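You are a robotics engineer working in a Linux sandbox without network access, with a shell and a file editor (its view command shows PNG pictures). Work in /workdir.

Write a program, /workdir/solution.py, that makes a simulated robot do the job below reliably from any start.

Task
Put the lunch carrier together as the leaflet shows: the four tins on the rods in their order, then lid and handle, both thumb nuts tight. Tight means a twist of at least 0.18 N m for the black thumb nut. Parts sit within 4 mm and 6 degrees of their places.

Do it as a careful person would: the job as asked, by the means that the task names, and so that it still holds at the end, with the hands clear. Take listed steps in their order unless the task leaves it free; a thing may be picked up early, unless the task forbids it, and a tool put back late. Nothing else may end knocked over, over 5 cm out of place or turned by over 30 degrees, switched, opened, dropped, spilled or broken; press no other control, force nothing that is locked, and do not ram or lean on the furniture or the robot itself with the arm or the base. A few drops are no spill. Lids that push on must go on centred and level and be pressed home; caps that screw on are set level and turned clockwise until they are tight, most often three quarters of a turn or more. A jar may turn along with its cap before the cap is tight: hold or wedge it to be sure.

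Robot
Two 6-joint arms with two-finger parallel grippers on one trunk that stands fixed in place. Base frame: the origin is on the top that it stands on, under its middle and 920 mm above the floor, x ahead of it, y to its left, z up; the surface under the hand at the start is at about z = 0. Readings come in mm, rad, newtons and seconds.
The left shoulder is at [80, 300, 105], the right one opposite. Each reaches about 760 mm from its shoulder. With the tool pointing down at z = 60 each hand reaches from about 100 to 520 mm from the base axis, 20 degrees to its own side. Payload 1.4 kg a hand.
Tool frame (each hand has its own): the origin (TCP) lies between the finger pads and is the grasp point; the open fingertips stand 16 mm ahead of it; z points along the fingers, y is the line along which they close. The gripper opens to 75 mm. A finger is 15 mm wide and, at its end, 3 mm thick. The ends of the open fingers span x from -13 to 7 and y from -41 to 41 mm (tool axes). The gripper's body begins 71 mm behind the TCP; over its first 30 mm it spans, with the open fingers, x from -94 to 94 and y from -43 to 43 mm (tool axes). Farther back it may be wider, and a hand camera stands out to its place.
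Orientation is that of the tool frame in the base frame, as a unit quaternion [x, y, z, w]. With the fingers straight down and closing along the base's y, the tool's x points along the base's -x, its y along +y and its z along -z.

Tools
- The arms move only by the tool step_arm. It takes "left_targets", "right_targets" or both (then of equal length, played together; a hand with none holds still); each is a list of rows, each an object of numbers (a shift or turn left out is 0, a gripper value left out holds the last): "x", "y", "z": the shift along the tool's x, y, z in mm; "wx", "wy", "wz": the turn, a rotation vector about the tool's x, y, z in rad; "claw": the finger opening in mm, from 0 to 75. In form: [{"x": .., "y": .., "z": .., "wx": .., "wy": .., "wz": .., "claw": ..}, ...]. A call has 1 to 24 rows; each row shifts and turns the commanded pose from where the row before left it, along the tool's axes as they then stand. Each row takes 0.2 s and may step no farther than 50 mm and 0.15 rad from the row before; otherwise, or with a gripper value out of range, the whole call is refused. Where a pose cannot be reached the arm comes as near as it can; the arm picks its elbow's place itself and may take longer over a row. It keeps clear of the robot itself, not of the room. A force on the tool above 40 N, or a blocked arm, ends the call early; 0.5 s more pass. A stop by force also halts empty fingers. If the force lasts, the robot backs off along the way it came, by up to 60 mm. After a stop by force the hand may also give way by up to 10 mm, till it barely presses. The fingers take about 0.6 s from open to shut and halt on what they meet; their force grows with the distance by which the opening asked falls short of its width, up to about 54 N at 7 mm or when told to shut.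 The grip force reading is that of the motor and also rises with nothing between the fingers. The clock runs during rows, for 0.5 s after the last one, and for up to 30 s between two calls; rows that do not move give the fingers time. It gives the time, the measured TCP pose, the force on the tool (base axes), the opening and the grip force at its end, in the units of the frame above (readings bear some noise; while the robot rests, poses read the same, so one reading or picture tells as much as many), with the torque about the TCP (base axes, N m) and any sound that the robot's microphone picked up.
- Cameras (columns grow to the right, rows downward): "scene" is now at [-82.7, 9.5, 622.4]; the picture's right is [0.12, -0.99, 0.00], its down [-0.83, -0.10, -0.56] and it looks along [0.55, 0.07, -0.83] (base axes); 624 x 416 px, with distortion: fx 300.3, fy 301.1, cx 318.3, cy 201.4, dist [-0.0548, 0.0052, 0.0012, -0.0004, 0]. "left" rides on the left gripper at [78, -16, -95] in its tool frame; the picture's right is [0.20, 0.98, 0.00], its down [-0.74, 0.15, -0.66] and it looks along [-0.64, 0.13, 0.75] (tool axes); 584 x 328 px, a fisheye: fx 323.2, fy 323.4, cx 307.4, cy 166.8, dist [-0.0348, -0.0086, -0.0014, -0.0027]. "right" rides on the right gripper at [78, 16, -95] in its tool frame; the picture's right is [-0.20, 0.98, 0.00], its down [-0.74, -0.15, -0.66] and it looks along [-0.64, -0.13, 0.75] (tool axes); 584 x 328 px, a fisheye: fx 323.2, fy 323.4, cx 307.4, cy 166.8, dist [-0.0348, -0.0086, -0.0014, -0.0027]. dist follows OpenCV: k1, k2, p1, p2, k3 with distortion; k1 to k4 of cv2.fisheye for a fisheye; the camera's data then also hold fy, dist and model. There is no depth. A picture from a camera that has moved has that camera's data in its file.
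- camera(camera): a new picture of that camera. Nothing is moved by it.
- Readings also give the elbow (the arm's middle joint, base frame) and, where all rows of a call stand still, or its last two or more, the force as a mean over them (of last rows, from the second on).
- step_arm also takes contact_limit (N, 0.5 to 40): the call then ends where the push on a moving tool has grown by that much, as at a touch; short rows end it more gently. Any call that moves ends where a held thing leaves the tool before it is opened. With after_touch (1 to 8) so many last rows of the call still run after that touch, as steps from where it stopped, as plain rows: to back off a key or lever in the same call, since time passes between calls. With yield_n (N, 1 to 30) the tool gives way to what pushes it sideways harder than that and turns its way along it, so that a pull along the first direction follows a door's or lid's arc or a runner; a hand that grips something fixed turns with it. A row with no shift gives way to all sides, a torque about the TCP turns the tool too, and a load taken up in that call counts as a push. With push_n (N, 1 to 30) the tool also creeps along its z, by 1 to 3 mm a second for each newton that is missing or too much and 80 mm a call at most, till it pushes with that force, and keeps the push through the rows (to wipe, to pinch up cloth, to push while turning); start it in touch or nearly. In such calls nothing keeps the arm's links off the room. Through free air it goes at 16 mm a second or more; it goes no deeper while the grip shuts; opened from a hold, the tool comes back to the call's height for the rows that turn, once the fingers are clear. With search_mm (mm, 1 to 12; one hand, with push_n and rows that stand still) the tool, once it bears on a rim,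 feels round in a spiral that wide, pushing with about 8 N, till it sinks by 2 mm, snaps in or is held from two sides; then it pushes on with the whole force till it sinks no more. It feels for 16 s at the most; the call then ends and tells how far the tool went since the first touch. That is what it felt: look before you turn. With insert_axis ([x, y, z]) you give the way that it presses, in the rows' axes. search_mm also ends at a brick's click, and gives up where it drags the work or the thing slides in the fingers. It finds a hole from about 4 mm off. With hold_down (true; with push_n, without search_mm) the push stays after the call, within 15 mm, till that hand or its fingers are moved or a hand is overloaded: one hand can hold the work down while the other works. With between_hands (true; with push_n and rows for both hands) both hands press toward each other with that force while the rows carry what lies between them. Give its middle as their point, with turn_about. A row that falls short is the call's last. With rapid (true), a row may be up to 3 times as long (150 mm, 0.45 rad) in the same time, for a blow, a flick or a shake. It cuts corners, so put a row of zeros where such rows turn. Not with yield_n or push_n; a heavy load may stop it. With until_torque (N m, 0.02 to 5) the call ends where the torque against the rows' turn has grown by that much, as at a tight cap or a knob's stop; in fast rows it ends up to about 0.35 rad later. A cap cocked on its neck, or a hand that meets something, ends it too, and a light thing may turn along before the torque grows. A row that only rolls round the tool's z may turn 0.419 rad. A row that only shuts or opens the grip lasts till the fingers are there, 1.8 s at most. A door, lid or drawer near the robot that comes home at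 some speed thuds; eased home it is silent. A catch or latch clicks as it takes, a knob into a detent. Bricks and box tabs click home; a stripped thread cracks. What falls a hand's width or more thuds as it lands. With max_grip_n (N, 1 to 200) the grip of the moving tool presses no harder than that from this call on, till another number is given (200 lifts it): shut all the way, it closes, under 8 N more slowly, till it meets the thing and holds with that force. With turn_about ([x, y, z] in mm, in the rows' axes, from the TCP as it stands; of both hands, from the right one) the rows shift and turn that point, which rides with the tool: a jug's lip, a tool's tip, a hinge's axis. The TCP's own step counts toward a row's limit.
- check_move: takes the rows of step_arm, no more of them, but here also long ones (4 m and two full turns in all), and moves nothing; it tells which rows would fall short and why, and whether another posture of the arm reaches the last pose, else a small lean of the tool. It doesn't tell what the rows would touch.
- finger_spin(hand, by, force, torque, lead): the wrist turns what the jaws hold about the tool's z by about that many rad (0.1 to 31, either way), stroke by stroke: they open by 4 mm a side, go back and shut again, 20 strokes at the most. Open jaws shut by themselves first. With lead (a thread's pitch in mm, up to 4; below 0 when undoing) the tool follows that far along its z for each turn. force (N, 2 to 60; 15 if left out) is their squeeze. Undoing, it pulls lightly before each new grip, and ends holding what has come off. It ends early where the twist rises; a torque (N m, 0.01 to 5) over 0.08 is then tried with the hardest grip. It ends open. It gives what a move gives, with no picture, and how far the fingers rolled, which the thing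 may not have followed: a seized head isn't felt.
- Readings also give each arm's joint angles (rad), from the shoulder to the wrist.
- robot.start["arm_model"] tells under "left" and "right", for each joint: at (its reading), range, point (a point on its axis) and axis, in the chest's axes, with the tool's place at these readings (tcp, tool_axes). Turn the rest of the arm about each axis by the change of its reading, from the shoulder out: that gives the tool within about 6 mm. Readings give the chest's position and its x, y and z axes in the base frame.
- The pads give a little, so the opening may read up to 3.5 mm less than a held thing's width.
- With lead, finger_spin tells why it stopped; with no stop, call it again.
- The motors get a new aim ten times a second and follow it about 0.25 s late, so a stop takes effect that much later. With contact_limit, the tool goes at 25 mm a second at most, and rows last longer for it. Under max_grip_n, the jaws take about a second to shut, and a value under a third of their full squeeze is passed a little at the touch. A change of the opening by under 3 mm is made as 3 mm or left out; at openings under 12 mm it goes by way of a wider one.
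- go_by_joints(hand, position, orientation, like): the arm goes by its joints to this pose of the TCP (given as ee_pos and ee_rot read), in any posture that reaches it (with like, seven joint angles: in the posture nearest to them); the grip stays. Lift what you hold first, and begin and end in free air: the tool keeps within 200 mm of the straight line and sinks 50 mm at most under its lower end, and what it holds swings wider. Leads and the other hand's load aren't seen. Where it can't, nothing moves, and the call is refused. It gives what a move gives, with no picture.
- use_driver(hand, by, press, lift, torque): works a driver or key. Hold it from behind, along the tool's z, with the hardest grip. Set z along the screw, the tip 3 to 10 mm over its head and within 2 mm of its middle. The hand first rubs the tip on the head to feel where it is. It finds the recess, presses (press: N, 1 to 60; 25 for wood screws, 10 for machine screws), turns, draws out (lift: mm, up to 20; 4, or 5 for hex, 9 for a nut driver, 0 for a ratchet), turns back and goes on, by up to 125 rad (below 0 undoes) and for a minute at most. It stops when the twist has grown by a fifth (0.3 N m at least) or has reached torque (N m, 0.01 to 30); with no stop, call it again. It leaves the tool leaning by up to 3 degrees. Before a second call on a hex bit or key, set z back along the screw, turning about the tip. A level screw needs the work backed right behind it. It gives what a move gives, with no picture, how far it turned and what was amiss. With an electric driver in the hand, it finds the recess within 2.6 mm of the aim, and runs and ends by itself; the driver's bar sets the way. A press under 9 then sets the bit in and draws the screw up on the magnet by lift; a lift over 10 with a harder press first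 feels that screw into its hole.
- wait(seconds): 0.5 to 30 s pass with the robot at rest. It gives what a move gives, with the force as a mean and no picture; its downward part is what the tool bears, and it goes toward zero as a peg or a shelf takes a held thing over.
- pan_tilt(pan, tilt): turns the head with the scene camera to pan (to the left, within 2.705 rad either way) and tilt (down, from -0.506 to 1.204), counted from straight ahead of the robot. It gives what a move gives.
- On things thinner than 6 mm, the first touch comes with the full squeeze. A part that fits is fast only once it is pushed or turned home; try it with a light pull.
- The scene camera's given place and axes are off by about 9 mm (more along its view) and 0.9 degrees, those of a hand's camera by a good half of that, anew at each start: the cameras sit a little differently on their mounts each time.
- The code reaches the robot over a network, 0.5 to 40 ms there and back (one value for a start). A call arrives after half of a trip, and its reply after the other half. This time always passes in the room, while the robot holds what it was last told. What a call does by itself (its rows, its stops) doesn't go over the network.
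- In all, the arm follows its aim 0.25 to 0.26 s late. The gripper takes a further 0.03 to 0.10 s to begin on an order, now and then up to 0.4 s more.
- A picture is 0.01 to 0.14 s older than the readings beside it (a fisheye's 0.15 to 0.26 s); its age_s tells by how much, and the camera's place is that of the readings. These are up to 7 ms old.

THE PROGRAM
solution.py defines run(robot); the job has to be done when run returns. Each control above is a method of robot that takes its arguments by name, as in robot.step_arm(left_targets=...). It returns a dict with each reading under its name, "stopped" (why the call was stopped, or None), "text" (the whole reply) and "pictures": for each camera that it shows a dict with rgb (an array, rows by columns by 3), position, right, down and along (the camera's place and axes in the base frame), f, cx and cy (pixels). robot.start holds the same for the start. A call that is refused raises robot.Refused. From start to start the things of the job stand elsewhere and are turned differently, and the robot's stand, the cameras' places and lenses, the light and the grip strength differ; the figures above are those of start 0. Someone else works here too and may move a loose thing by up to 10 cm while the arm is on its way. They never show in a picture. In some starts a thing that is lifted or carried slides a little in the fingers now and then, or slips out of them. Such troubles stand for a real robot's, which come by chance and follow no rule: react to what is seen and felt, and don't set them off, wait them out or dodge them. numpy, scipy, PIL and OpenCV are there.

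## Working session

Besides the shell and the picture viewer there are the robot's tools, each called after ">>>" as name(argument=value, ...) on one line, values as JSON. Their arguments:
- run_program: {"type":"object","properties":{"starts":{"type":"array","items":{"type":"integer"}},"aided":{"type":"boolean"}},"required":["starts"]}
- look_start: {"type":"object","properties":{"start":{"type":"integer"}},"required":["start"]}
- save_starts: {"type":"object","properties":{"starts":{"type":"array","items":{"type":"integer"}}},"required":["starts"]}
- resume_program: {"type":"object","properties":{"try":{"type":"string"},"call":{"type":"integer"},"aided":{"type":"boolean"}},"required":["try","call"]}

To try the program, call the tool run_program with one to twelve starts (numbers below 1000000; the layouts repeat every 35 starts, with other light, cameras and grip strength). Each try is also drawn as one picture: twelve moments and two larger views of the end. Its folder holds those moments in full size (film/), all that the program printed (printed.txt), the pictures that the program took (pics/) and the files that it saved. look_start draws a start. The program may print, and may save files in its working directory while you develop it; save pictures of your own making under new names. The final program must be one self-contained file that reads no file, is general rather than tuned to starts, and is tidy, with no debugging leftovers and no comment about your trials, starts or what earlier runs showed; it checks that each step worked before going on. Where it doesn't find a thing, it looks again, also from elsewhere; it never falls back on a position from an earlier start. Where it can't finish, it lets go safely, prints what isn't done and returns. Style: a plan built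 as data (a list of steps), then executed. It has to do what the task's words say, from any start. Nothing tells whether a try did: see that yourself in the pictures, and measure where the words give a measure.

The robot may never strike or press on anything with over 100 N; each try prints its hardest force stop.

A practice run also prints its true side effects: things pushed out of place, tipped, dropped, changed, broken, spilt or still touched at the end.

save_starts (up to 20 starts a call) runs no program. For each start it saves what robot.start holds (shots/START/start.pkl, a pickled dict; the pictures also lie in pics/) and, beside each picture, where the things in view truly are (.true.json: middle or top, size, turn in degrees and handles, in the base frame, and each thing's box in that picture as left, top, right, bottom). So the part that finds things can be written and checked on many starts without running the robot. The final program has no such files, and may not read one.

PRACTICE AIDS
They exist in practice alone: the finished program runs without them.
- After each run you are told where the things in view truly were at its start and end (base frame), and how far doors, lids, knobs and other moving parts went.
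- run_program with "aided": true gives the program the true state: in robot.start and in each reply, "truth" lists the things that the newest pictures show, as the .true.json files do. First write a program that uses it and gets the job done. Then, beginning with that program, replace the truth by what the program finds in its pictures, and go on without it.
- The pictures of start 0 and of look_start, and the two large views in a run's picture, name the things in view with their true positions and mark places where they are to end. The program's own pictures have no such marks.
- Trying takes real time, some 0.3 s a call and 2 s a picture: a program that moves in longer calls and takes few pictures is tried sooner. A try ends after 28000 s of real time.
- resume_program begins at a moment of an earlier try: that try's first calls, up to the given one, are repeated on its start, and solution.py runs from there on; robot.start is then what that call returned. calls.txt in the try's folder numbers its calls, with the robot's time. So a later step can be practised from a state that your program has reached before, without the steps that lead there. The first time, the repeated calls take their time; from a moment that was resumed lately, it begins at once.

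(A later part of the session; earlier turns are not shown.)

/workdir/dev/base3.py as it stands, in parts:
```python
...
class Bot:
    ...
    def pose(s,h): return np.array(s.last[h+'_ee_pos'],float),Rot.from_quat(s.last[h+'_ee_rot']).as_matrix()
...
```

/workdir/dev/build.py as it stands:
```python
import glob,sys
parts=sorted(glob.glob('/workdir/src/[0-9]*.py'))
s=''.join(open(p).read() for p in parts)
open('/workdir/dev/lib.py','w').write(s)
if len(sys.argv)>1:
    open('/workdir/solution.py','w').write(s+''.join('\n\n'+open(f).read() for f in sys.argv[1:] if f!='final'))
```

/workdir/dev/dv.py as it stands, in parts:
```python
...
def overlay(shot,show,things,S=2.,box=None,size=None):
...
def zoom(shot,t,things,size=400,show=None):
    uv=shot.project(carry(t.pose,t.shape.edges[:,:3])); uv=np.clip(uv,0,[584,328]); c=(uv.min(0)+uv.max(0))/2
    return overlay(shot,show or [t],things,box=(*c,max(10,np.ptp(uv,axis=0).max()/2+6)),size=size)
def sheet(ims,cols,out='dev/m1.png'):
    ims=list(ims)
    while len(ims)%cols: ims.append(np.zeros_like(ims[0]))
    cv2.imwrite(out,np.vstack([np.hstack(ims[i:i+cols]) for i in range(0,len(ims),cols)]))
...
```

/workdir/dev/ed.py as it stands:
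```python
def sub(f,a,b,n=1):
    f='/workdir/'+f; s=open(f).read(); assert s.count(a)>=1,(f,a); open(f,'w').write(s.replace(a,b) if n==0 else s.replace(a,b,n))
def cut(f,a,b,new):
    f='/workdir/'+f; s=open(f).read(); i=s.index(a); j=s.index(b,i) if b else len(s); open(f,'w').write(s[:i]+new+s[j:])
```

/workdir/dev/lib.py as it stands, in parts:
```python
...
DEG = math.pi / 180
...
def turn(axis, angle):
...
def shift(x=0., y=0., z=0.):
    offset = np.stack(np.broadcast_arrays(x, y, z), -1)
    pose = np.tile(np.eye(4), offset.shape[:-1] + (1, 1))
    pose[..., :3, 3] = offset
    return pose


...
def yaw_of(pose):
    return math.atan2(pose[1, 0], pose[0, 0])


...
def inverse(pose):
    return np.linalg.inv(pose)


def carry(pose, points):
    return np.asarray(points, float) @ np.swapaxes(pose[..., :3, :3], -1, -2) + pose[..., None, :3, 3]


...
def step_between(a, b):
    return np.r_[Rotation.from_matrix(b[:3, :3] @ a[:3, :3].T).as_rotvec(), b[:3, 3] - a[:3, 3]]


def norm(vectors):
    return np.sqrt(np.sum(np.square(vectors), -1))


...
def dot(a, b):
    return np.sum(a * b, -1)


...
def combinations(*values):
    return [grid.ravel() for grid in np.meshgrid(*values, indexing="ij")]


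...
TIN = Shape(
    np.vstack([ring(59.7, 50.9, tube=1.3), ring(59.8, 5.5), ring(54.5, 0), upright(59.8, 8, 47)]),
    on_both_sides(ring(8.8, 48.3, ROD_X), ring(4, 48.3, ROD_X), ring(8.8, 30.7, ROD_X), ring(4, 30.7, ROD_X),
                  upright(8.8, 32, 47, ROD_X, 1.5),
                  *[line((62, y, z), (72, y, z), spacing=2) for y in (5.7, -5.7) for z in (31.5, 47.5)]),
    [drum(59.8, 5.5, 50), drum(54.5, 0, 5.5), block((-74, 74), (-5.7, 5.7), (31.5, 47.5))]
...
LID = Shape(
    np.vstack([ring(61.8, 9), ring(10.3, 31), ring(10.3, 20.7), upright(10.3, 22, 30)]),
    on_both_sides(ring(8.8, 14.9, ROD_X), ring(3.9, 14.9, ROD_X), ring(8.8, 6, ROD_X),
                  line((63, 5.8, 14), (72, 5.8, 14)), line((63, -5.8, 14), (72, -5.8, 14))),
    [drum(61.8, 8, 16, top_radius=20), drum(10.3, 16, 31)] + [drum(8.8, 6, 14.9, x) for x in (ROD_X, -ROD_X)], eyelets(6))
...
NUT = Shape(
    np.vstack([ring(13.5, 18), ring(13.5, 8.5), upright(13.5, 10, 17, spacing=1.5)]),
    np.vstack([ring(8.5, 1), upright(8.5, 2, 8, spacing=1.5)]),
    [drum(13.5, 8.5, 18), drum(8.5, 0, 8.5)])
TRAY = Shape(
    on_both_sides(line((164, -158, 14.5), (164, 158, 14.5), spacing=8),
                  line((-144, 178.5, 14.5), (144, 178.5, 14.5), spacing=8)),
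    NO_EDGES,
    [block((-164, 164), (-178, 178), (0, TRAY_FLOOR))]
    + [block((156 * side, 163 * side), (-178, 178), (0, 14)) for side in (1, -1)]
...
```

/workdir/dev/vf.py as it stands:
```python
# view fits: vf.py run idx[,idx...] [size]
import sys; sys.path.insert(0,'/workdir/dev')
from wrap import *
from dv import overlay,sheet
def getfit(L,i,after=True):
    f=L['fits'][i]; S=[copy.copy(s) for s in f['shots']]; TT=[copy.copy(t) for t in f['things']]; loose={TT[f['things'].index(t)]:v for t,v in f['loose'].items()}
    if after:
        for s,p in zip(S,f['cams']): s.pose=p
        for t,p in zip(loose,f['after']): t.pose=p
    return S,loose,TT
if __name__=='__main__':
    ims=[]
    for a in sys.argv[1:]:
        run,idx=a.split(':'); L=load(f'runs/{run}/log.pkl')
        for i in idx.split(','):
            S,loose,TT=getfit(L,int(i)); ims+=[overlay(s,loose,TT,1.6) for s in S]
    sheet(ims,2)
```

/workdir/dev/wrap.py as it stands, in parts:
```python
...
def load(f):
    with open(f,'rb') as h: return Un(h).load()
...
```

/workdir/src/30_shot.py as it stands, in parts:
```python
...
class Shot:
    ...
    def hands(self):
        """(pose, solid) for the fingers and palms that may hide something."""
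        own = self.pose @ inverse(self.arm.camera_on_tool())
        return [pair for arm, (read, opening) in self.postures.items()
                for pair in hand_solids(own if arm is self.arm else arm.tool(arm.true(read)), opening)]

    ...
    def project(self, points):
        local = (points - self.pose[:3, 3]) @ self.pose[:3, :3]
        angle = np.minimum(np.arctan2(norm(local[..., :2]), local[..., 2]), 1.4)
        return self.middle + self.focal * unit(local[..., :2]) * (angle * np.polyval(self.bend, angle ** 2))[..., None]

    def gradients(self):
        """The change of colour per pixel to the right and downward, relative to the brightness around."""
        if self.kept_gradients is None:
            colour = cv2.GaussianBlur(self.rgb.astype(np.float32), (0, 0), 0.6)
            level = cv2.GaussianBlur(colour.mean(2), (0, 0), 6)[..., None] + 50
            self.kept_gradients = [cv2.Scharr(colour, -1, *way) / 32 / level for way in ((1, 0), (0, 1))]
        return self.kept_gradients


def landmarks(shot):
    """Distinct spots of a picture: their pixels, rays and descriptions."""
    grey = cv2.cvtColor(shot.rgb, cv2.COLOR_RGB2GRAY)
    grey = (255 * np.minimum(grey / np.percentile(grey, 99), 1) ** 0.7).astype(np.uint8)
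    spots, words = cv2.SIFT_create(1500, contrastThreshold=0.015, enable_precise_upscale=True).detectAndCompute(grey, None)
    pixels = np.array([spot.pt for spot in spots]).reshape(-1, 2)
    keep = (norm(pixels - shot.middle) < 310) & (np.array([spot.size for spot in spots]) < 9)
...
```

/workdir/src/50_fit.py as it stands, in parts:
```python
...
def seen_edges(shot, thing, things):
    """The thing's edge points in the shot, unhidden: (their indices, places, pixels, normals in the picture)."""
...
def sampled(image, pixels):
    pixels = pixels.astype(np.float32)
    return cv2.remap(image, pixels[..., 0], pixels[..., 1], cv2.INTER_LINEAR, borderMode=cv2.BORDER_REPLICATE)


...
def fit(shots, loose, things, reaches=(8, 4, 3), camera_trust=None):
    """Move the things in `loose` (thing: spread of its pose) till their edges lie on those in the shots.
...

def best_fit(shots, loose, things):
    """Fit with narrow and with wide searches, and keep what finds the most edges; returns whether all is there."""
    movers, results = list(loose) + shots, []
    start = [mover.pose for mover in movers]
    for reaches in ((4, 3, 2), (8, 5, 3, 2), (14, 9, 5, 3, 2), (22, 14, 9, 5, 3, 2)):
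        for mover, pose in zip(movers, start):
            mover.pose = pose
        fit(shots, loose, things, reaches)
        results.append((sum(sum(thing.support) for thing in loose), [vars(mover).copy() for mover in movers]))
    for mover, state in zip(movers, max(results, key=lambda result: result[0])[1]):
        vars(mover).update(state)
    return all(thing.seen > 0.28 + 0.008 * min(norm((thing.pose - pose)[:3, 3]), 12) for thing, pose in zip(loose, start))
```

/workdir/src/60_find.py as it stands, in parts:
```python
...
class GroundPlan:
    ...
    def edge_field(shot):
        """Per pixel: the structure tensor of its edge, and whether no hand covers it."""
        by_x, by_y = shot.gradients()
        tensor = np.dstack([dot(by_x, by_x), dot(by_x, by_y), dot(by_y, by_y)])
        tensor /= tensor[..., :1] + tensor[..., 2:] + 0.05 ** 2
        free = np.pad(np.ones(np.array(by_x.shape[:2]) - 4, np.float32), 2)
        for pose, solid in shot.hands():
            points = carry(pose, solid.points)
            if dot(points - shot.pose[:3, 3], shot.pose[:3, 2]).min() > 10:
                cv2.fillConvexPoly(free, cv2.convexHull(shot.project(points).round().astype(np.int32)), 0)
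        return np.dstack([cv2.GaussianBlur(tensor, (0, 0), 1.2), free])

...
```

```bash
cd /workdir && PYTHONPATH=dev python3 - <<'E'
from ed import *
cut('src/50_fit.py','def best_fit(',None,'''def best_moves(shots, thing, things, moves, first_edge=0):
    """The moves of the thing (base axes), sorted by how well they lay its edges on those in the shots."""
    scores = np.zeros(len(moves))
    for shot in shots:
        index, points, _, normals = seen_edges(shot, thing, things)
        chosen = np.flatnonzero(index >= first_edge)[::1 + len(index) * len(moves) // 400000]
        if len(chosen):
            x, y = normals[chosen].T
            xx, xy, yy = np.moveaxis(sampled(shot.edge_tensors(), shot.project(carry(moves, points[chosen]))), -1, 0)
            scores += ((xx - yy) * (x * x - y * y) + 4 * xy * x * y).sum(1)
    return moves[np.argsort(-scores)]


def other_guesses(shots, thing, things, lost):
    """Poses beyond the reach of a fit: the thing turned about its axis, or, if it seems lost, shifted."""
    guesses = []
    if thing.shape in (TIN, LID):
        turns = thing.pose @ turn(Z, np.arange(-25, 25, 0.5) * DEG) @ inverse(thing.pose)
        guesses += [move @ thing.pose for move in best_moves(shots, thing, things, turns, len(thing.shape.body))[:1]
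                    if abs(yaw_of(move)) > 2.5 * DEG]
    if lost or thing.shape is NUT:
        across = np.arange(-21, 22, 1.)
        shifts = shift(*shots[-1].pose[:3, :3] @ combinations(across, across, [-12, 0, 12]))
        shifts = best_moves(shots[-1:], thing, things, shifts[np.abs(shifts[:, 2, 3]) < 9])
        for _ in range(3):
            guesses.append(shifts[0] @ thing.pose)
            shifts = shifts[norm((shifts - shifts[0])[:, :3, 3] @ shots[-1].pose[:3, :2]) > 3]
    return guesses


def best_fit(shots, loose, things):
    """Fit from several beginnings, and keep what finds the most edges; returns whether all is there."""
    movers, results = list(loose) + shots, []
    expected = {thing: thing.pose for thing in loose}

    def states():
        return [vars(mover).copy() for mover in movers]

    def restore(saved):
        for mover, state in zip(movers, saved):
            vars(mover).update(state)

    def margin(thing):
        return thing.seen - 0.28 - 0.008 * min(norm((thing.pose - expected[thing])[:3, 3]), 12)

    def attempt(reaches):
        fit(shots, loose, things, reaches)
        results.append((sum(sum(thing.support) + margin(thing) for thing in loose), states()))

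    start = states()
    for reaches in ((4, 3, 2), (9, 5, 3, 2), (20, 12, 7, 4, 2)):
        restore(start)
        attempt(reaches)
    for thing in loose:
        restore(best := max(results, key=lambda result: result[0])[1])
        for guess in other_guesses(shots, thing, things, margin(thing) < 0.08):
            restore(best)
            thing.pose = guess
            attempt((6, 3, 2))
    restore(max(results, key=lambda result: result[0])[1])
    return all(margin(thing) > 0 for thing in loose)
''')
sub('src/30_shot.py','''        return self.kept_gradients

''','''        return self.kept_gradients

    def edge_tensors(self):
        """Per pixel the structure tensor (xx, xy, yy) of its edge, levelled out and a little blurred."""
        by_x, by_y = self.gradients()
        tensor = np.dstack([dot(by_x, by_x), dot(by_x, by_y), dot(by_y, by_y)])
        return cv2.GaussianBlur(tensor / (tensor[..., :1] + tensor[..., 2:] + 0.05 ** 2), (0, 0), 1.2)

''')
cut('src/60_find.py','        by_x, by_y = shot.gradients()\n        tensor','        for pose, solid in shot.hands():','''        free = np.pad(np.ones(np.array(shot.rgb.shape[:2]) - 4, np.float32), 2)
''')
sub('src/60_find.py','np.dstack([cv2.GaussianBlur(tensor, (0, 0), 1.2), free])','np.dstack([shot.edge_tensors(), free])')
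E
python3 dev/build.py; cat > dev/rf.py <<'E'
# re-fit logged fits: rf.py run [filter]
from vf import *
from dv import zoom
ims=[]
for a in sys.argv[1:]:
    run,idx=a.split(':'); L=load(f'runs/{run}/log.pkl')
    if idx in('nut','all','gauge'): I=[i for i,f in enumerate(L['fits']) if idx=='all' or (idx=='gauge' and len(f['loose'])>1) or (idx=='nut' and any(t.shape is NUT for t in f['loose']))]
    else: I=list(map(int,idx.split(',')))
    T=0; n=0
    for i in I:
        f=L['fits'][i]; S,loose,TT=getfit(L,i,False); P=[t.pose for t in loose]; t0=time.process_time(); ok=best_fit(S,loose,TT); T+=time.process_time()-t0
        for t,p,q,sup in zip(loose,P,f['after'],f['support']):
            d=step_between(q,t.pose)
            if norm(d[3:])>1.5 or (t.shape is not NUT and norm(d[:3])>1.5*DEG) or not ok or idx[0].isdigit():
                print(run,i,t.name,'from prior',step_between(p,t.pose)[3:].round(1),'from old',(d[:3]/DEG).round(1),d[3:].round(1),'sup %.2f %.2f -> %.2f %.2f seen %.2f'%(*sup,*t.support,t.seen),'' if ok else 'NO'); ims.append(zoom(S[-1],t,TT,200))
    print(run,len(I),'fits, cpu %.2f each'%(T/len(I)))
if ims: sheet(ims[:48],8)
E
OMP_NUM_THREADS=1 python3 dev/rf.py 024_start0:186,208,240 024_start17:153 024_start20:153,157,161 024_start26:140 024_start6:172,92,63,64,65,66,67 024_start31:58
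```

```text
024_start0 186 second nut from prior [-5.6 27.  -0.9] from old [-0.  0. -0.] [-6.4 26.1 -1.6] sup 0.22 0.10 -> 0.54 0.15 seen 0.49 
024_start0 208 second nut from prior [-22.1  -7.4   0.5] from old [-0.1  0.1  0. ] [-19.6  -6.1  -2.7] sup 0.17 0.37 -> 0.57 0.40 seen 0.53 
024_start0 240 second nut from prior [ 3.1 19.6 -3.7] from old [-0. -0.  0.] [ 8.8 13.8 -3.5] sup 0.32 0.03 -> 0.43 0.24 seen 0.38 
024_start0 3 fits, cpu 0.18 each
024_start17 153 second nut from prior [11.2  3.2  1.7] from old [-0.  0.  0.] [10.2  2.8  2. ] sup 0.24 0.19 -> 0.64 0.36 seen 0.57 
024_start17 1 fits, cpu 0.23 each
024_start20 153 second nut from prior [16.   6.9 -1.4] from old [-0. -0.  0.] [24.5 10.  -2.9] sup 0.09 0.28 -> 0.64 0.44 seen 0.60 
024_start20 157 first nut from prior [ 2.7  4.  -1.6] from old [-0.1  0.   0. ] [ 5.1  5.1 -0.8] sup 0.27 0.20 -> 0.64 0.25 seen 0.53 
024_start20 161 first nut from prior [ 0.2  4.6 -2.7] from old [-0.  0. -0.] [ 1.6  4.9 -2.2] sup 0.31 0.17 -> 0.63 0.35 seen 0.55 
024_start20 3 fits, cpu 0.18 each
024_start26 140 first nut from prior [  2.  -21.3   0.9] from old [ 0. -0.  0.] [  1.8 -21.9   2.4] sup 0.23 0.11 -> 0.61 0.10 seen 0.55 
024_start26 1 fits, cpu 0.23 each
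024_start6 172 second nut from prior [ 4.8 22.8 -8.2] from old [-0. -0.  0.] [ 8.5 24.6 -8.8] sup 0.14 0.12 -> 0.49 0.19 seen 0.39 
024_start6 92 first nut from prior [-17.6   7.1   9. ] from old [0. 0. 0.] [-18.4   7.    8.9] sup 0.00 0.00 -> 0.10 0.00 seen 0.07 NO
024_start6 63 green tin from prior [  1.  -10.4  -7.2] from old [-0.2 -0.3 -9.2] [-0.3 -0.1  0. ] sup 0.64 0.24 -> 0.63 0.47 seen 0.58 
024_start6 63 frame from prior [-3.   1.1  1.6] from old [ 0.   0.  -0.1] [-0.3  0.2  0.2] sup 0.53 0.57 -> 0.53 0.57 seen 0.56 
024_start6 64 green tin from prior [-1.1 -1.   0.2] from old [ 0.1 -0.2 -7.3] [-0.5 -0.3 -0. ] sup 0.60 0.28 -> 0.60 0.60 seen 0.60 
024_start6 64 frame from prior [ 1.  -0.9  0.3] from old [ 0.   0.  -0.2] [ 0.3 -0.1 -0.1] sup 0.61 0.57 -> 0.58 0.58 seen 0.58 
024_start6 65 green tin from prior [-1.6 -0.6 -5.7] from old [ 0.1 -0.6 -9.3] [-0.5  0.5  0.1] sup 0.59 0.25 -> 0.64 0.50 seen 0.60 
024_start6 65 frame from prior [-0.9  0.6 -0.1] from old [ 0.   0.  -0.1] [ 0.2  0.  -0. ] sup 0.60 0.58 -> 0.59 0.59 seen 0.59 
024_start6 66 green tin from prior [-1.9 -1.3 -1.2] from old [ 0.3  0.5 -8.6] [-0.8 -0.7  0.3] sup 0.65 0.29 -> 0.62 0.60 seen 0.61 
024_start6 66 frame from prior [ 2.7 -1.   0.1] from old [ 0.   0.  -0.4] [ 0.4 -0.3 -0.2] sup 0.70 0.57 -> 0.71 0.53 seen 0.56 
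024_start6 67 green tin from prior [-1.4 -0.9 -0.6] from old [ 0.3  0.4 -8.8] [-0.2 -0.8 -0.1] sup 0.65 0.26 -> 0.62 0.55 seen 0.60 
024_start6 67 frame from prior [0.  0.  2.1] from old [ 0.   0.  -0.3] [-0.3 -0.5  1.8] sup 0.60 0.64 -> 0.59 0.55 seen 0.56 
024_start6 7 fits, cpu 0.87 each
024_start31 58 second nut from prior [-1.6  0.9  7.4] from old [-0.  -0.1 -0. ] [-1.5 -4.8  5. ] sup 0.14 0.05 -> 0.23 0.04 seen 0.18 NO
024_start31 1 fits, cpu 0.17 each
```

View /workdir/dev/m1.png

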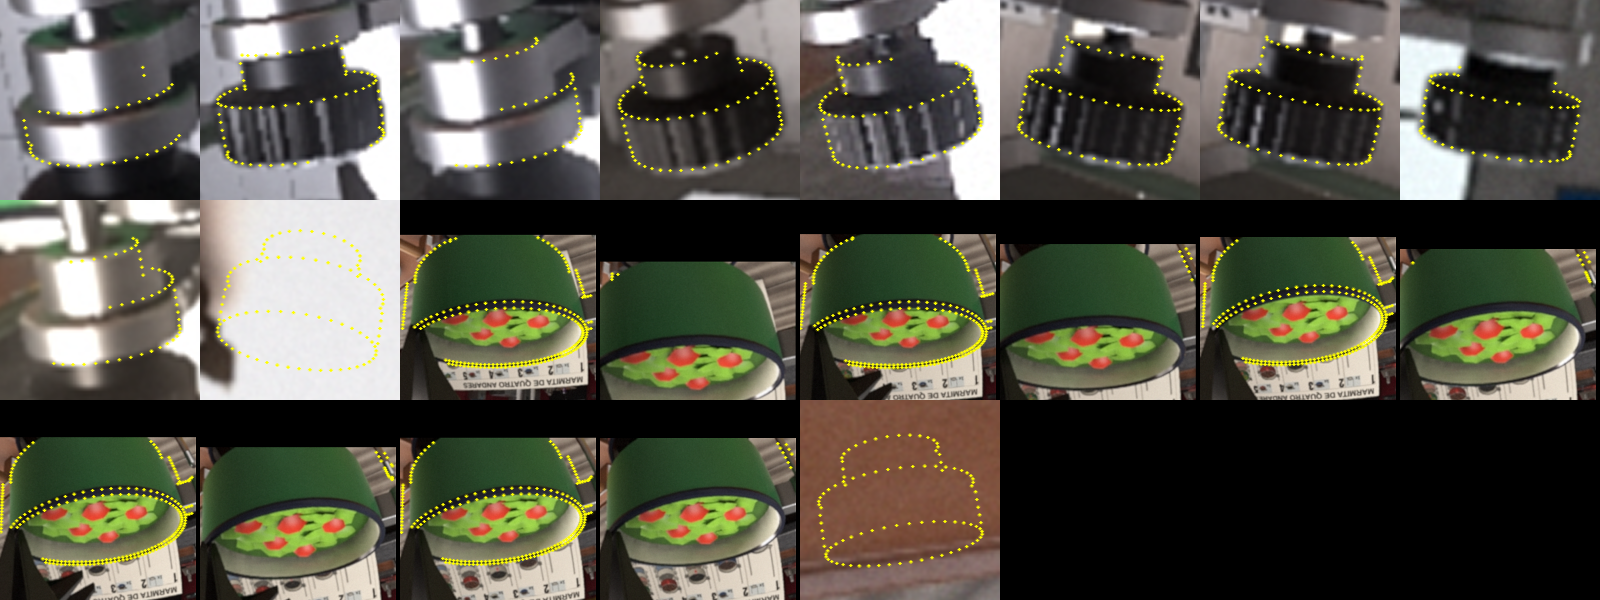

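```bash
cd /workdir && PYTHONPATH=dev python3 - <<'E'
from ed import *
cut('src/50_fit.py','def best_moves(',None,'''def paleness(shot, nut, moves):
    """How light the picture is where the black nut's middle would show after each of the moves, as a logarithm."""
    spots = carry(moves @ nut.pose, np.transpose(combinations([-6, 0, 6], [-6, 0, 6], [11, 14])))
    return np.log((sampled(shot.rgb, shot.project(spots)).mean((1, 2)) + 15) / (shot.rgb.mean() + 15))


def edge_scores(shot, thing, things, moves, first_edge=0):
    """How well each of the moves (base axes) lays the thing's edges on those in the shot, from -1 to 1."""
    index, points, _, normals = seen_edges(shot, thing, things)
    chosen = np.flatnonzero(index >= first_edge)[::1 + len(index) * len(moves) // 400000]
    if not len(chosen):
        return np.zeros(len(moves))
    x, y = normals[chosen].T
    xx, xy, yy = np.moveaxis(sampled(shot.edge_tensors(), shot.project(carry(moves, points[chosen]))), -1, 0)
    return ((xx - yy) * (x * x - y * y) + 4 * xy * x * y).sum(1) / (len(chosen) + 10)


def other_guesses(shots, thing, things, doubtful):
    """Poses beyond the reach of a fit: the thing turned about its axis, or, if its place is doubtful, shifted."""
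    guesses = []
    if thing.shape in (TIN, LID):
        turns = thing.pose @ turn(Z, np.arange(-25, 25, 0.5) * DEG) @ inverse(thing.pose)
        best = turns[np.argmax(sum(edge_scores(shot, thing, things, turns, len(thing.shape.body)) for shot in shots))]
        guesses += [best @ thing.pose] if abs(yaw_of(best)) > 2.5 * DEG else []
    if doubtful:
        shot, across = shots[-1], np.arange(-21, 22, 1.)
        shifts = shift(*shot.pose[:3, :3] @ combinations(across, across, [-12, 0, 12]))
        shifts = shifts[np.abs(shifts[:, 2, 3]) < 9]
        scores = edge_scores(shot, thing, things, shifts) - (0.15 * paleness(shot, thing, shifts) if thing.shape is NUT else 0)
        for _ in range(4):
            best = shifts[scores.argmax()]
            guesses.append(best @ thing.pose)
            scores[norm((shifts - best)[:, :3, 3] @ shot.pose[:3, :2]) < 3] = -np.inf
    return guesses


def best_fit(shots, loose, things):
    """Fit from several beginnings, and keep what finds the most edges; returns whether all is there."""
    movers, results = list(loose) + shots, []
    expected = {thing: thing.pose for thing in loose}

    def states():
        return [vars(mover).copy() for mover in movers]

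    def restore(saved):
        for mover, state in zip(movers, saved):
            vars(mover).update(state)

    def margin(thing):
        pale = paleness(shots[-1], thing, shift()[None])[0] + 0.4 if thing.shape is NUT else 0
        return thing.seen - 0.28 - 0.008 * min(norm((thing.pose - expected[thing])[:3, 3]), 12) - 0.4 * max(pale, 0)

    def attempt(reaches):
        fit(shots, loose, things, reaches)
        results.append((sum(thing.support[1] + 2 * margin(thing) for thing in loose), states()))

    def best():
        return max(results, key=lambda result: result[0])[1]

    start = states()
    for reaches in ((4, 3, 2), (9, 5, 3, 2), (20, 12, 7, 4, 2)):
        restore(start)
        attempt(reaches)
    for thing in loose:
        restore(so_far := best())
        for guess in other_guesses(shots, thing, things, margin(thing) < 0.1 or thing.shape is NUT):
            restore(so_far)
            thing.pose = guess
            attempt((6, 3, 2))
    restore(best())
    return all(margin(thing) > 0 for thing in loose)
''')
E
python3 dev/build.py; OMP_NUM_THREADS=1 python3 dev/rf.py 024_start0:186,208,240 024_start17:153 024_start20:153,157,161 024_start26:140 024_start6:172,92 024_start31:58 | grep -v cpu
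cat > dev/rf2.py <<'E'
# robustness of nut fits to a wrong prior
from vf import *
from dv import zoom
rng=np.random.default_rng(0); ims=[]
for run in sys.argv[1:]:
    L=load(f'runs/{run}/log.pkl'); I=[i for i,f in enumerate(L['fits']) if any(t.shape is NUT for t in f['loose']) and len(f['loose'])==1 and len(f['shots'])==1]
    res=[]; pal=[]
    for i in I[::3]:
        S,loose,TT=getfit(L,i,False); t=list(loose)[0]; ok=best_fit(S,loose,TT)
        if not ok: res.append('x'); continue
        ref=inverse(S[0].pose)@t.pose; pal.append(paleness(S[0],t,shift()[None])[0]); rp=t.pose
        S,loose,TT=getfit(L,i,False); t=list(loose)[0]; a=rng.uniform(0,7); d=shift(13*np.cos(a),13*np.sin(a),rng.normal(0,2))
        t.pose=d@rp
        if rp[2,3]>200:
            for o in TT:
                if o is not t and norm((o.pose-rp)[:2,3])<170 and o.shape is not TRAY: o.pose=d@o.pose
        ok=best_fit(S,loose,TT); e=norm((inverse(S[0].pose)@t.pose-ref)[:3,3])
        res.append('.' if ok and e<3 else 'n' if not ok else 'W%d'%e)
        if ok and e>=3: ims.append(zoom(S[0],t,TT,200))
    print(run,''.join(res),np.percentile(pal,[0,50,90,100]).round(2))
if ims: sheet(ims[:40],8)
E
OMP_NUM_THREADS=1 python3 dev/rf2.py 024_start{0,17,19,20,6,26,31}
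```

```text
024_start0 186 second nut from prior [-23.1  -7.6   3.7] from old [ 0.  0. -0.] [-23.9  -8.5   3. ] sup 0.22 0.10 -> 0.33 0.34 seen 0.33 NO
024_start0 208 second nut from prior [-22.1  -7.5   0.4] from old [-0.1  0.1  0. ] [-19.6  -6.2  -2.8] sup 0.17 0.37 -> 0.57 0.40 seen 0.53 
024_start0 240 second nut from prior [-11.6   1.6   7. ] from old [-0.  -0.1  0. ] [-5.9 -4.2  7.2] sup 0.32 0.03 -> 0.35 0.23 seen 0.31 NO
024_start17 153 second nut from prior [11.2  3.2  1.7] from old [-0.  0.  0.] [10.2  2.8  2. ] sup 0.24 0.19 -> 0.64 0.36 seen 0.57 
024_start20 153 second nut from prior [16.1  7.  -1.2] from old [-0.  -0.1  0. ] [24.6 10.1 -2.6] sup 0.09 0.28 -> 0.64 0.44 seen 0.59 
024_start20 157 first nut from prior [ 2.7  4.  -1.6] from old [-0.1  0.   0. ] [ 5.1  5.1 -0.8] sup 0.27 0.20 -> 0.64 0.25 seen 0.53 
024_start20 161 first nut from prior [ 0.2  4.6 -2.7] from old [-0.  0. -0.] [ 1.6  4.9 -2.2] sup 0.31 0.17 -> 0.63 0.35 seen 0.55 
024_start26 140 first nut from prior [  2.  -21.2   0.9] from old [ 0. -0.  0.] [  1.8 -21.9   2.3] sup 0.23 0.11 -> 0.61 0.11 seen 0.55 
024_start6 172 second nut from prior [-8.1  7.8  1.6] from old [-0.1 -0.   0. ] [-4.4  9.6  1.1] sup 0.14 0.12 -> 0.54 0.06 seen 0.42 
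024_start6 92 first nut from prior [0.7 0.2 0.1] from old [-0.  0.  0.] [-0.1  0.1 -0. ] sup 0.00 0.00 -> 0.00 0.00 seen 0.00 NO
024_start31 58 second nut from prior [-7.1 11.9  9.5] from old [ 0.  0. -0.] [-6.9  6.2  7.1] sup 0.14 0.05 -> 0.24 0.08 seen 0.19 NO
024_start0 ..W24nW15.W8.W24..W3W15W5W13.W5W5W11n.x.n.x.xW4n.xW9.W12n.x.xW28x.W5W12.W12 [-1.24 -1.05 -0.84 -0.5 ]
024_start17 .W3.....nW3n.W3W5n.n.n.nW7nW10W13.nW10. [-1.36 -1.2  -0.79 -0.71]
024_start19 .W7n.W13.W13.x.n.W27.......W3.W10.W13.W7....nW9xW4..n.nnx [-1.32 -1.13 -1.02 -0.81]
024_start20 ...n....W3..W6..n..W3n...n.n.W4.n.W10.W3W4.n [-1.32 -1.18 -0.98 -0.6 ]
024_start6 xW4..n.W4n.nW3.nnxnnnnn.W4W5W3nnW21 [-1.28 -0.98 -0.62 -0.43]
024_start26 ..W10nW20.W12...W13..n.xW17xxxW12W4W9.W22.W9 [-1.28 -1.05 -0.86 -0.81]
024_start31 ...W4..W5W4.W5.W4.W6x.nW6nW4.nnnW13.n.nW8n.n.W4. [-1.52 -1.38 -0.93 -0.89]
```

View /workdir/dev/m1.png

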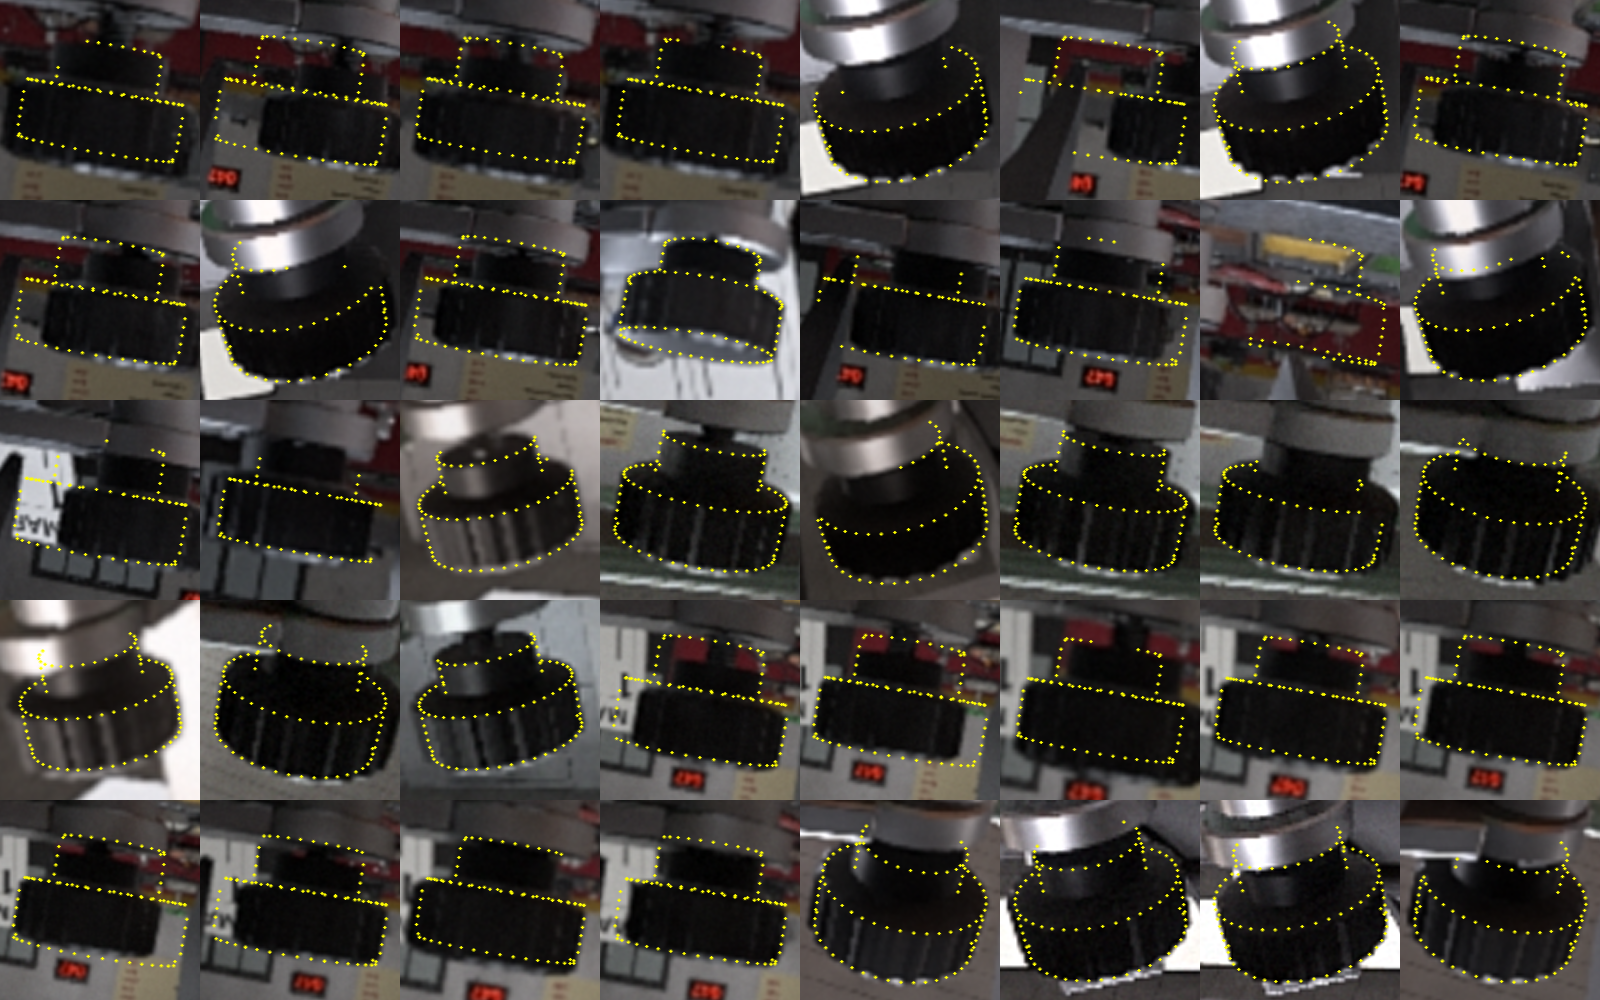

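```bash
cd /workdir && cat > dev/v3.py <<'E'
from vf import *
ims=[]
for run,ks in (('024_start0',(120,121)),('024_start19',(200,201)),('024_start6',(150,151))):
    L=load(f'runs/{run}/log.pkl')
    for i in ks:
        S,loose,TT=getfit(L,i); t=list(loose)[0]
        ims.append(overlay(S[0],[o for o in TT if o.shape is not TRAY],TT,1.5))
sheet(ims,2)
E
python3 dev/v3.py
```

```text
(no output)
```

View /workdir/dev/m1.png

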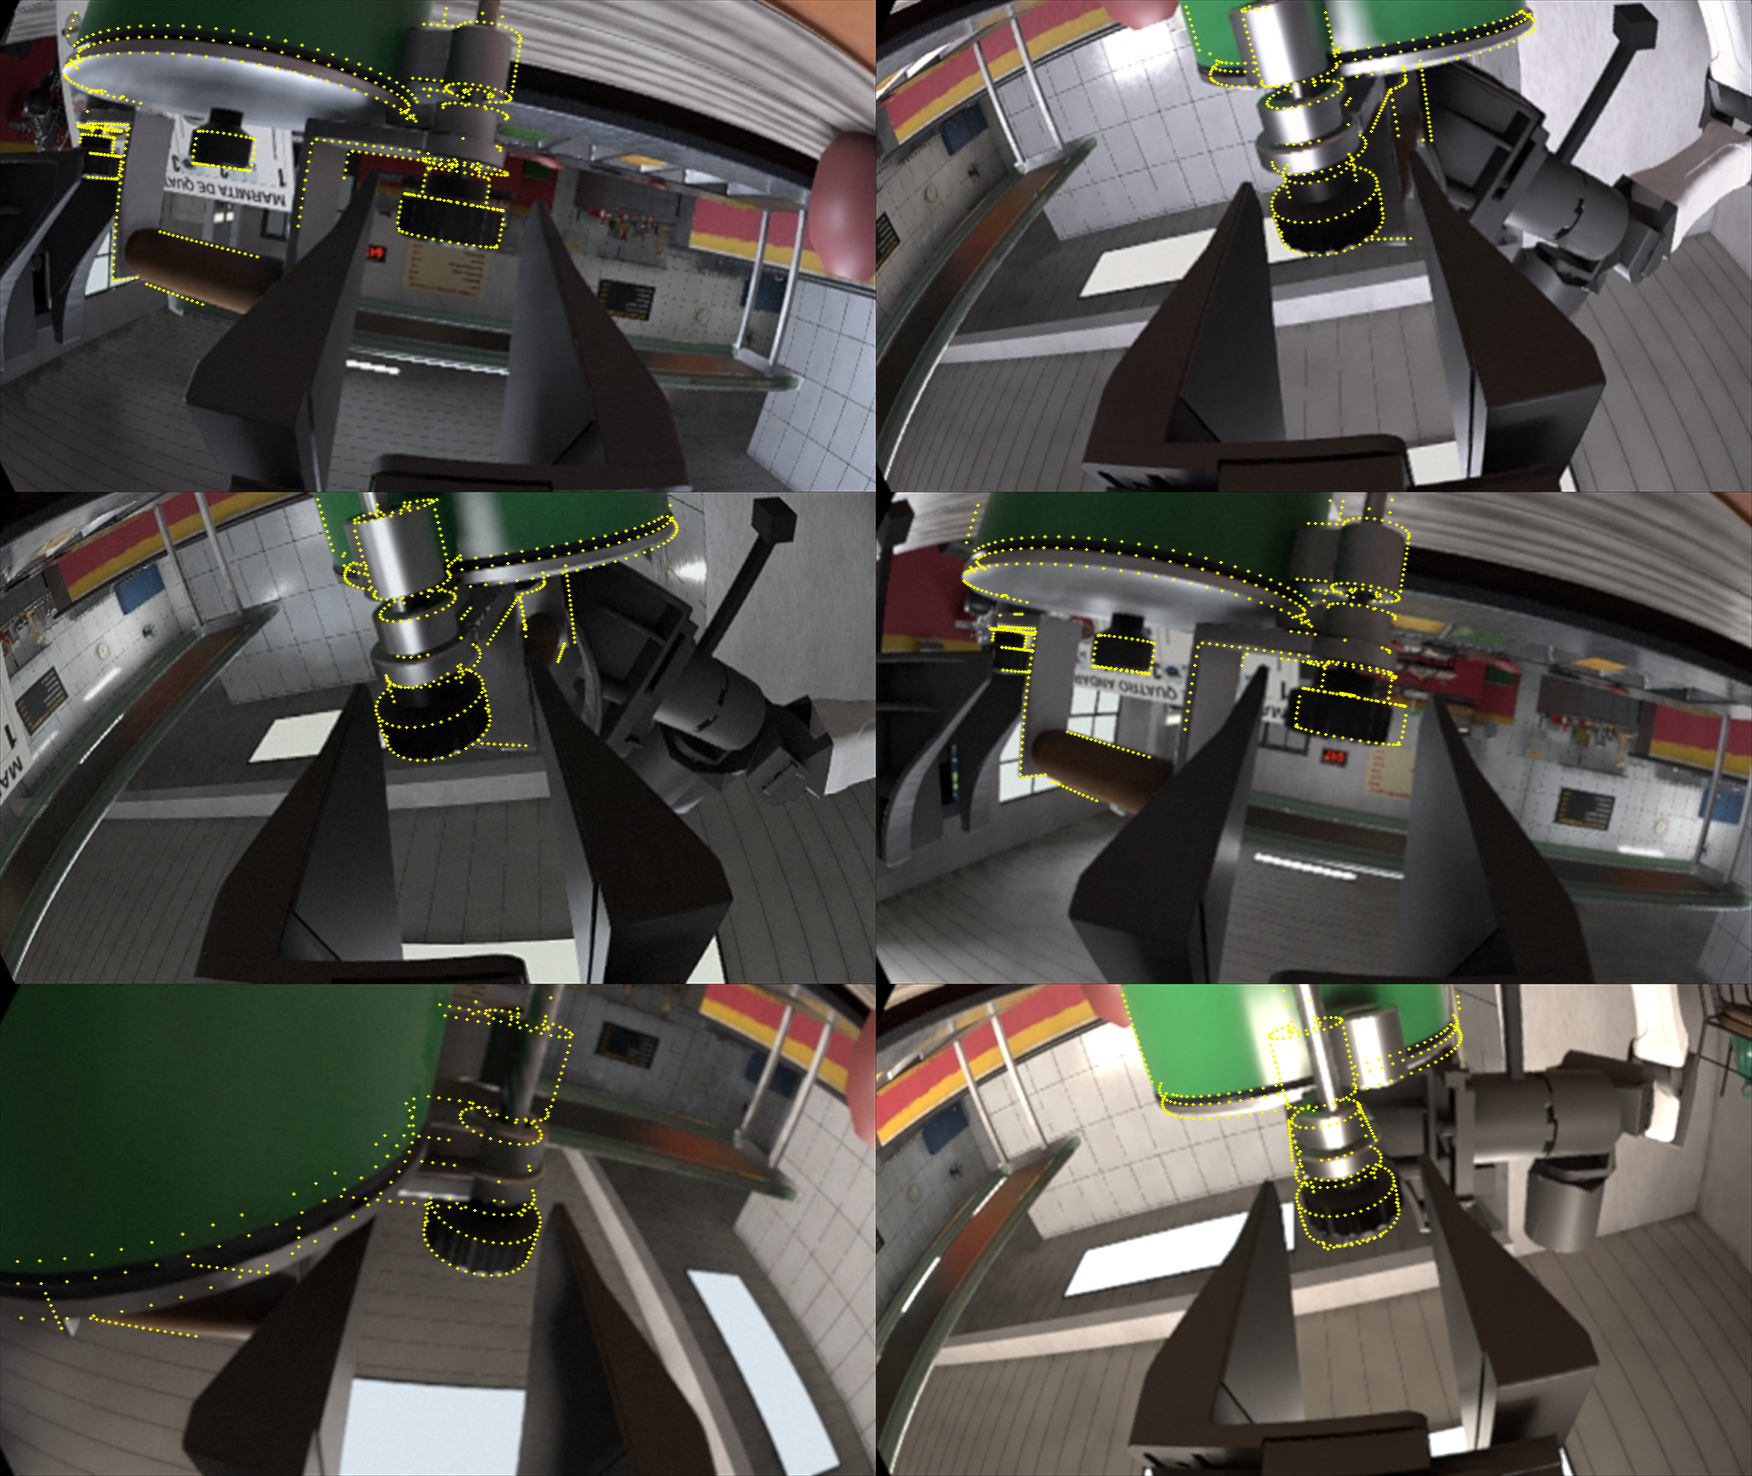

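```bash
cd /workdir; ls; wc -l src/*; cat solution.py; ls dev; ls runs | tail -12
```

```text
dev
pics
runs
shots
solution.py
src
start0
  104 src/10_geom.py
  114 src/20_arm.py
  141 src/30_shot.py
  125 src/40_shapes.py
  182 src/50_fit.py
  156 src/60_find.py
  156 src/70_room.py
  165 src/80_cell.py
  169 src/82_look.py
  106 src/85_grips.py
  263 src/88_skills.py
  221 src/90_nuts.py
   89 src/95_plan.py
 1991 total
import sys; sys.path.insert(0,'/workdir/dev')
from nutexp import *
def body(R,cell):
    s=start_no(); hook(R)
    lib.NUT_GRIP,lib.TIGHT_READING,lib.HOMEWARD_PULL=[(30,.45,4),(200,.6,4),(200,1.0,4),(40,.5,8)][s%4]
    print('variant',lib.NUT_GRIP,lib.TIGHT_READING,lib.HOMEWARD_PULL)
    for what,skill,*d in lib.PLAN:
        ok=carry_out(cell,what,skill,*d); R.ck(what)
        if not ok: return
def run(robot): main(robot,body)
__pycache__
base0.py
base1.py
base2.py
base3.py
build.py
cl.py
crop.py
dims.py
dry.py
dry2.py
dv.py
e1.py
ed.py
fitmodel.py
flaws_005_start3.pkl
flaws_005_start42.pkl
flaws_005_start5.pkl
fm2.py
fm3.py
geo0.py
harness.py
jl.py
kin.py
kin0.py
lay.py
leaf.png
lib.py
m1.png
m2.png
m3.png
mem.sh
models.py
mont.py
nr.py
nr2.py
nr3.py
nutexp.py
overview.py
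par.py
pr.sh
rf.py
rf2.py
sfm.py
sfm_005_start3_left.pkl
sfm_005_start3_right.pkl
sfm_005_start42_left.pkl
sfm_005_start42_right.pkl
sfm_005_start5_left.pkl
sfm_005_start5_right.pkl
shape0.py
sheet.py
sheet0.png
sheet1.png
sheet2.png
sheet3.png
steps.py
survey_opt.py
t1.py
t10.py
t11.py
t2.py
t20.py
t21.py
t22.py
t23.py
t24.py
t25.py
t26.py
t27.py
t28.py
t29.py
t3.py
t30.py
t31.py
t32.py
t33.py
t34.py
t35.py
t36.py
t37.py
t38.py
t4.py
t40.py
t41.py
t42.py
t5.py
t6.py
t7.py
t8.py
t9.py
top.py
truecams.pkl
tw.py
v3.py
vf.py
world.py
wrap.py
023_start2
023_start4
023_start8
023_start9
024_start0
024_start13
024_start17
024_start19
024_start20
024_start26
024_start31
024_start6
```

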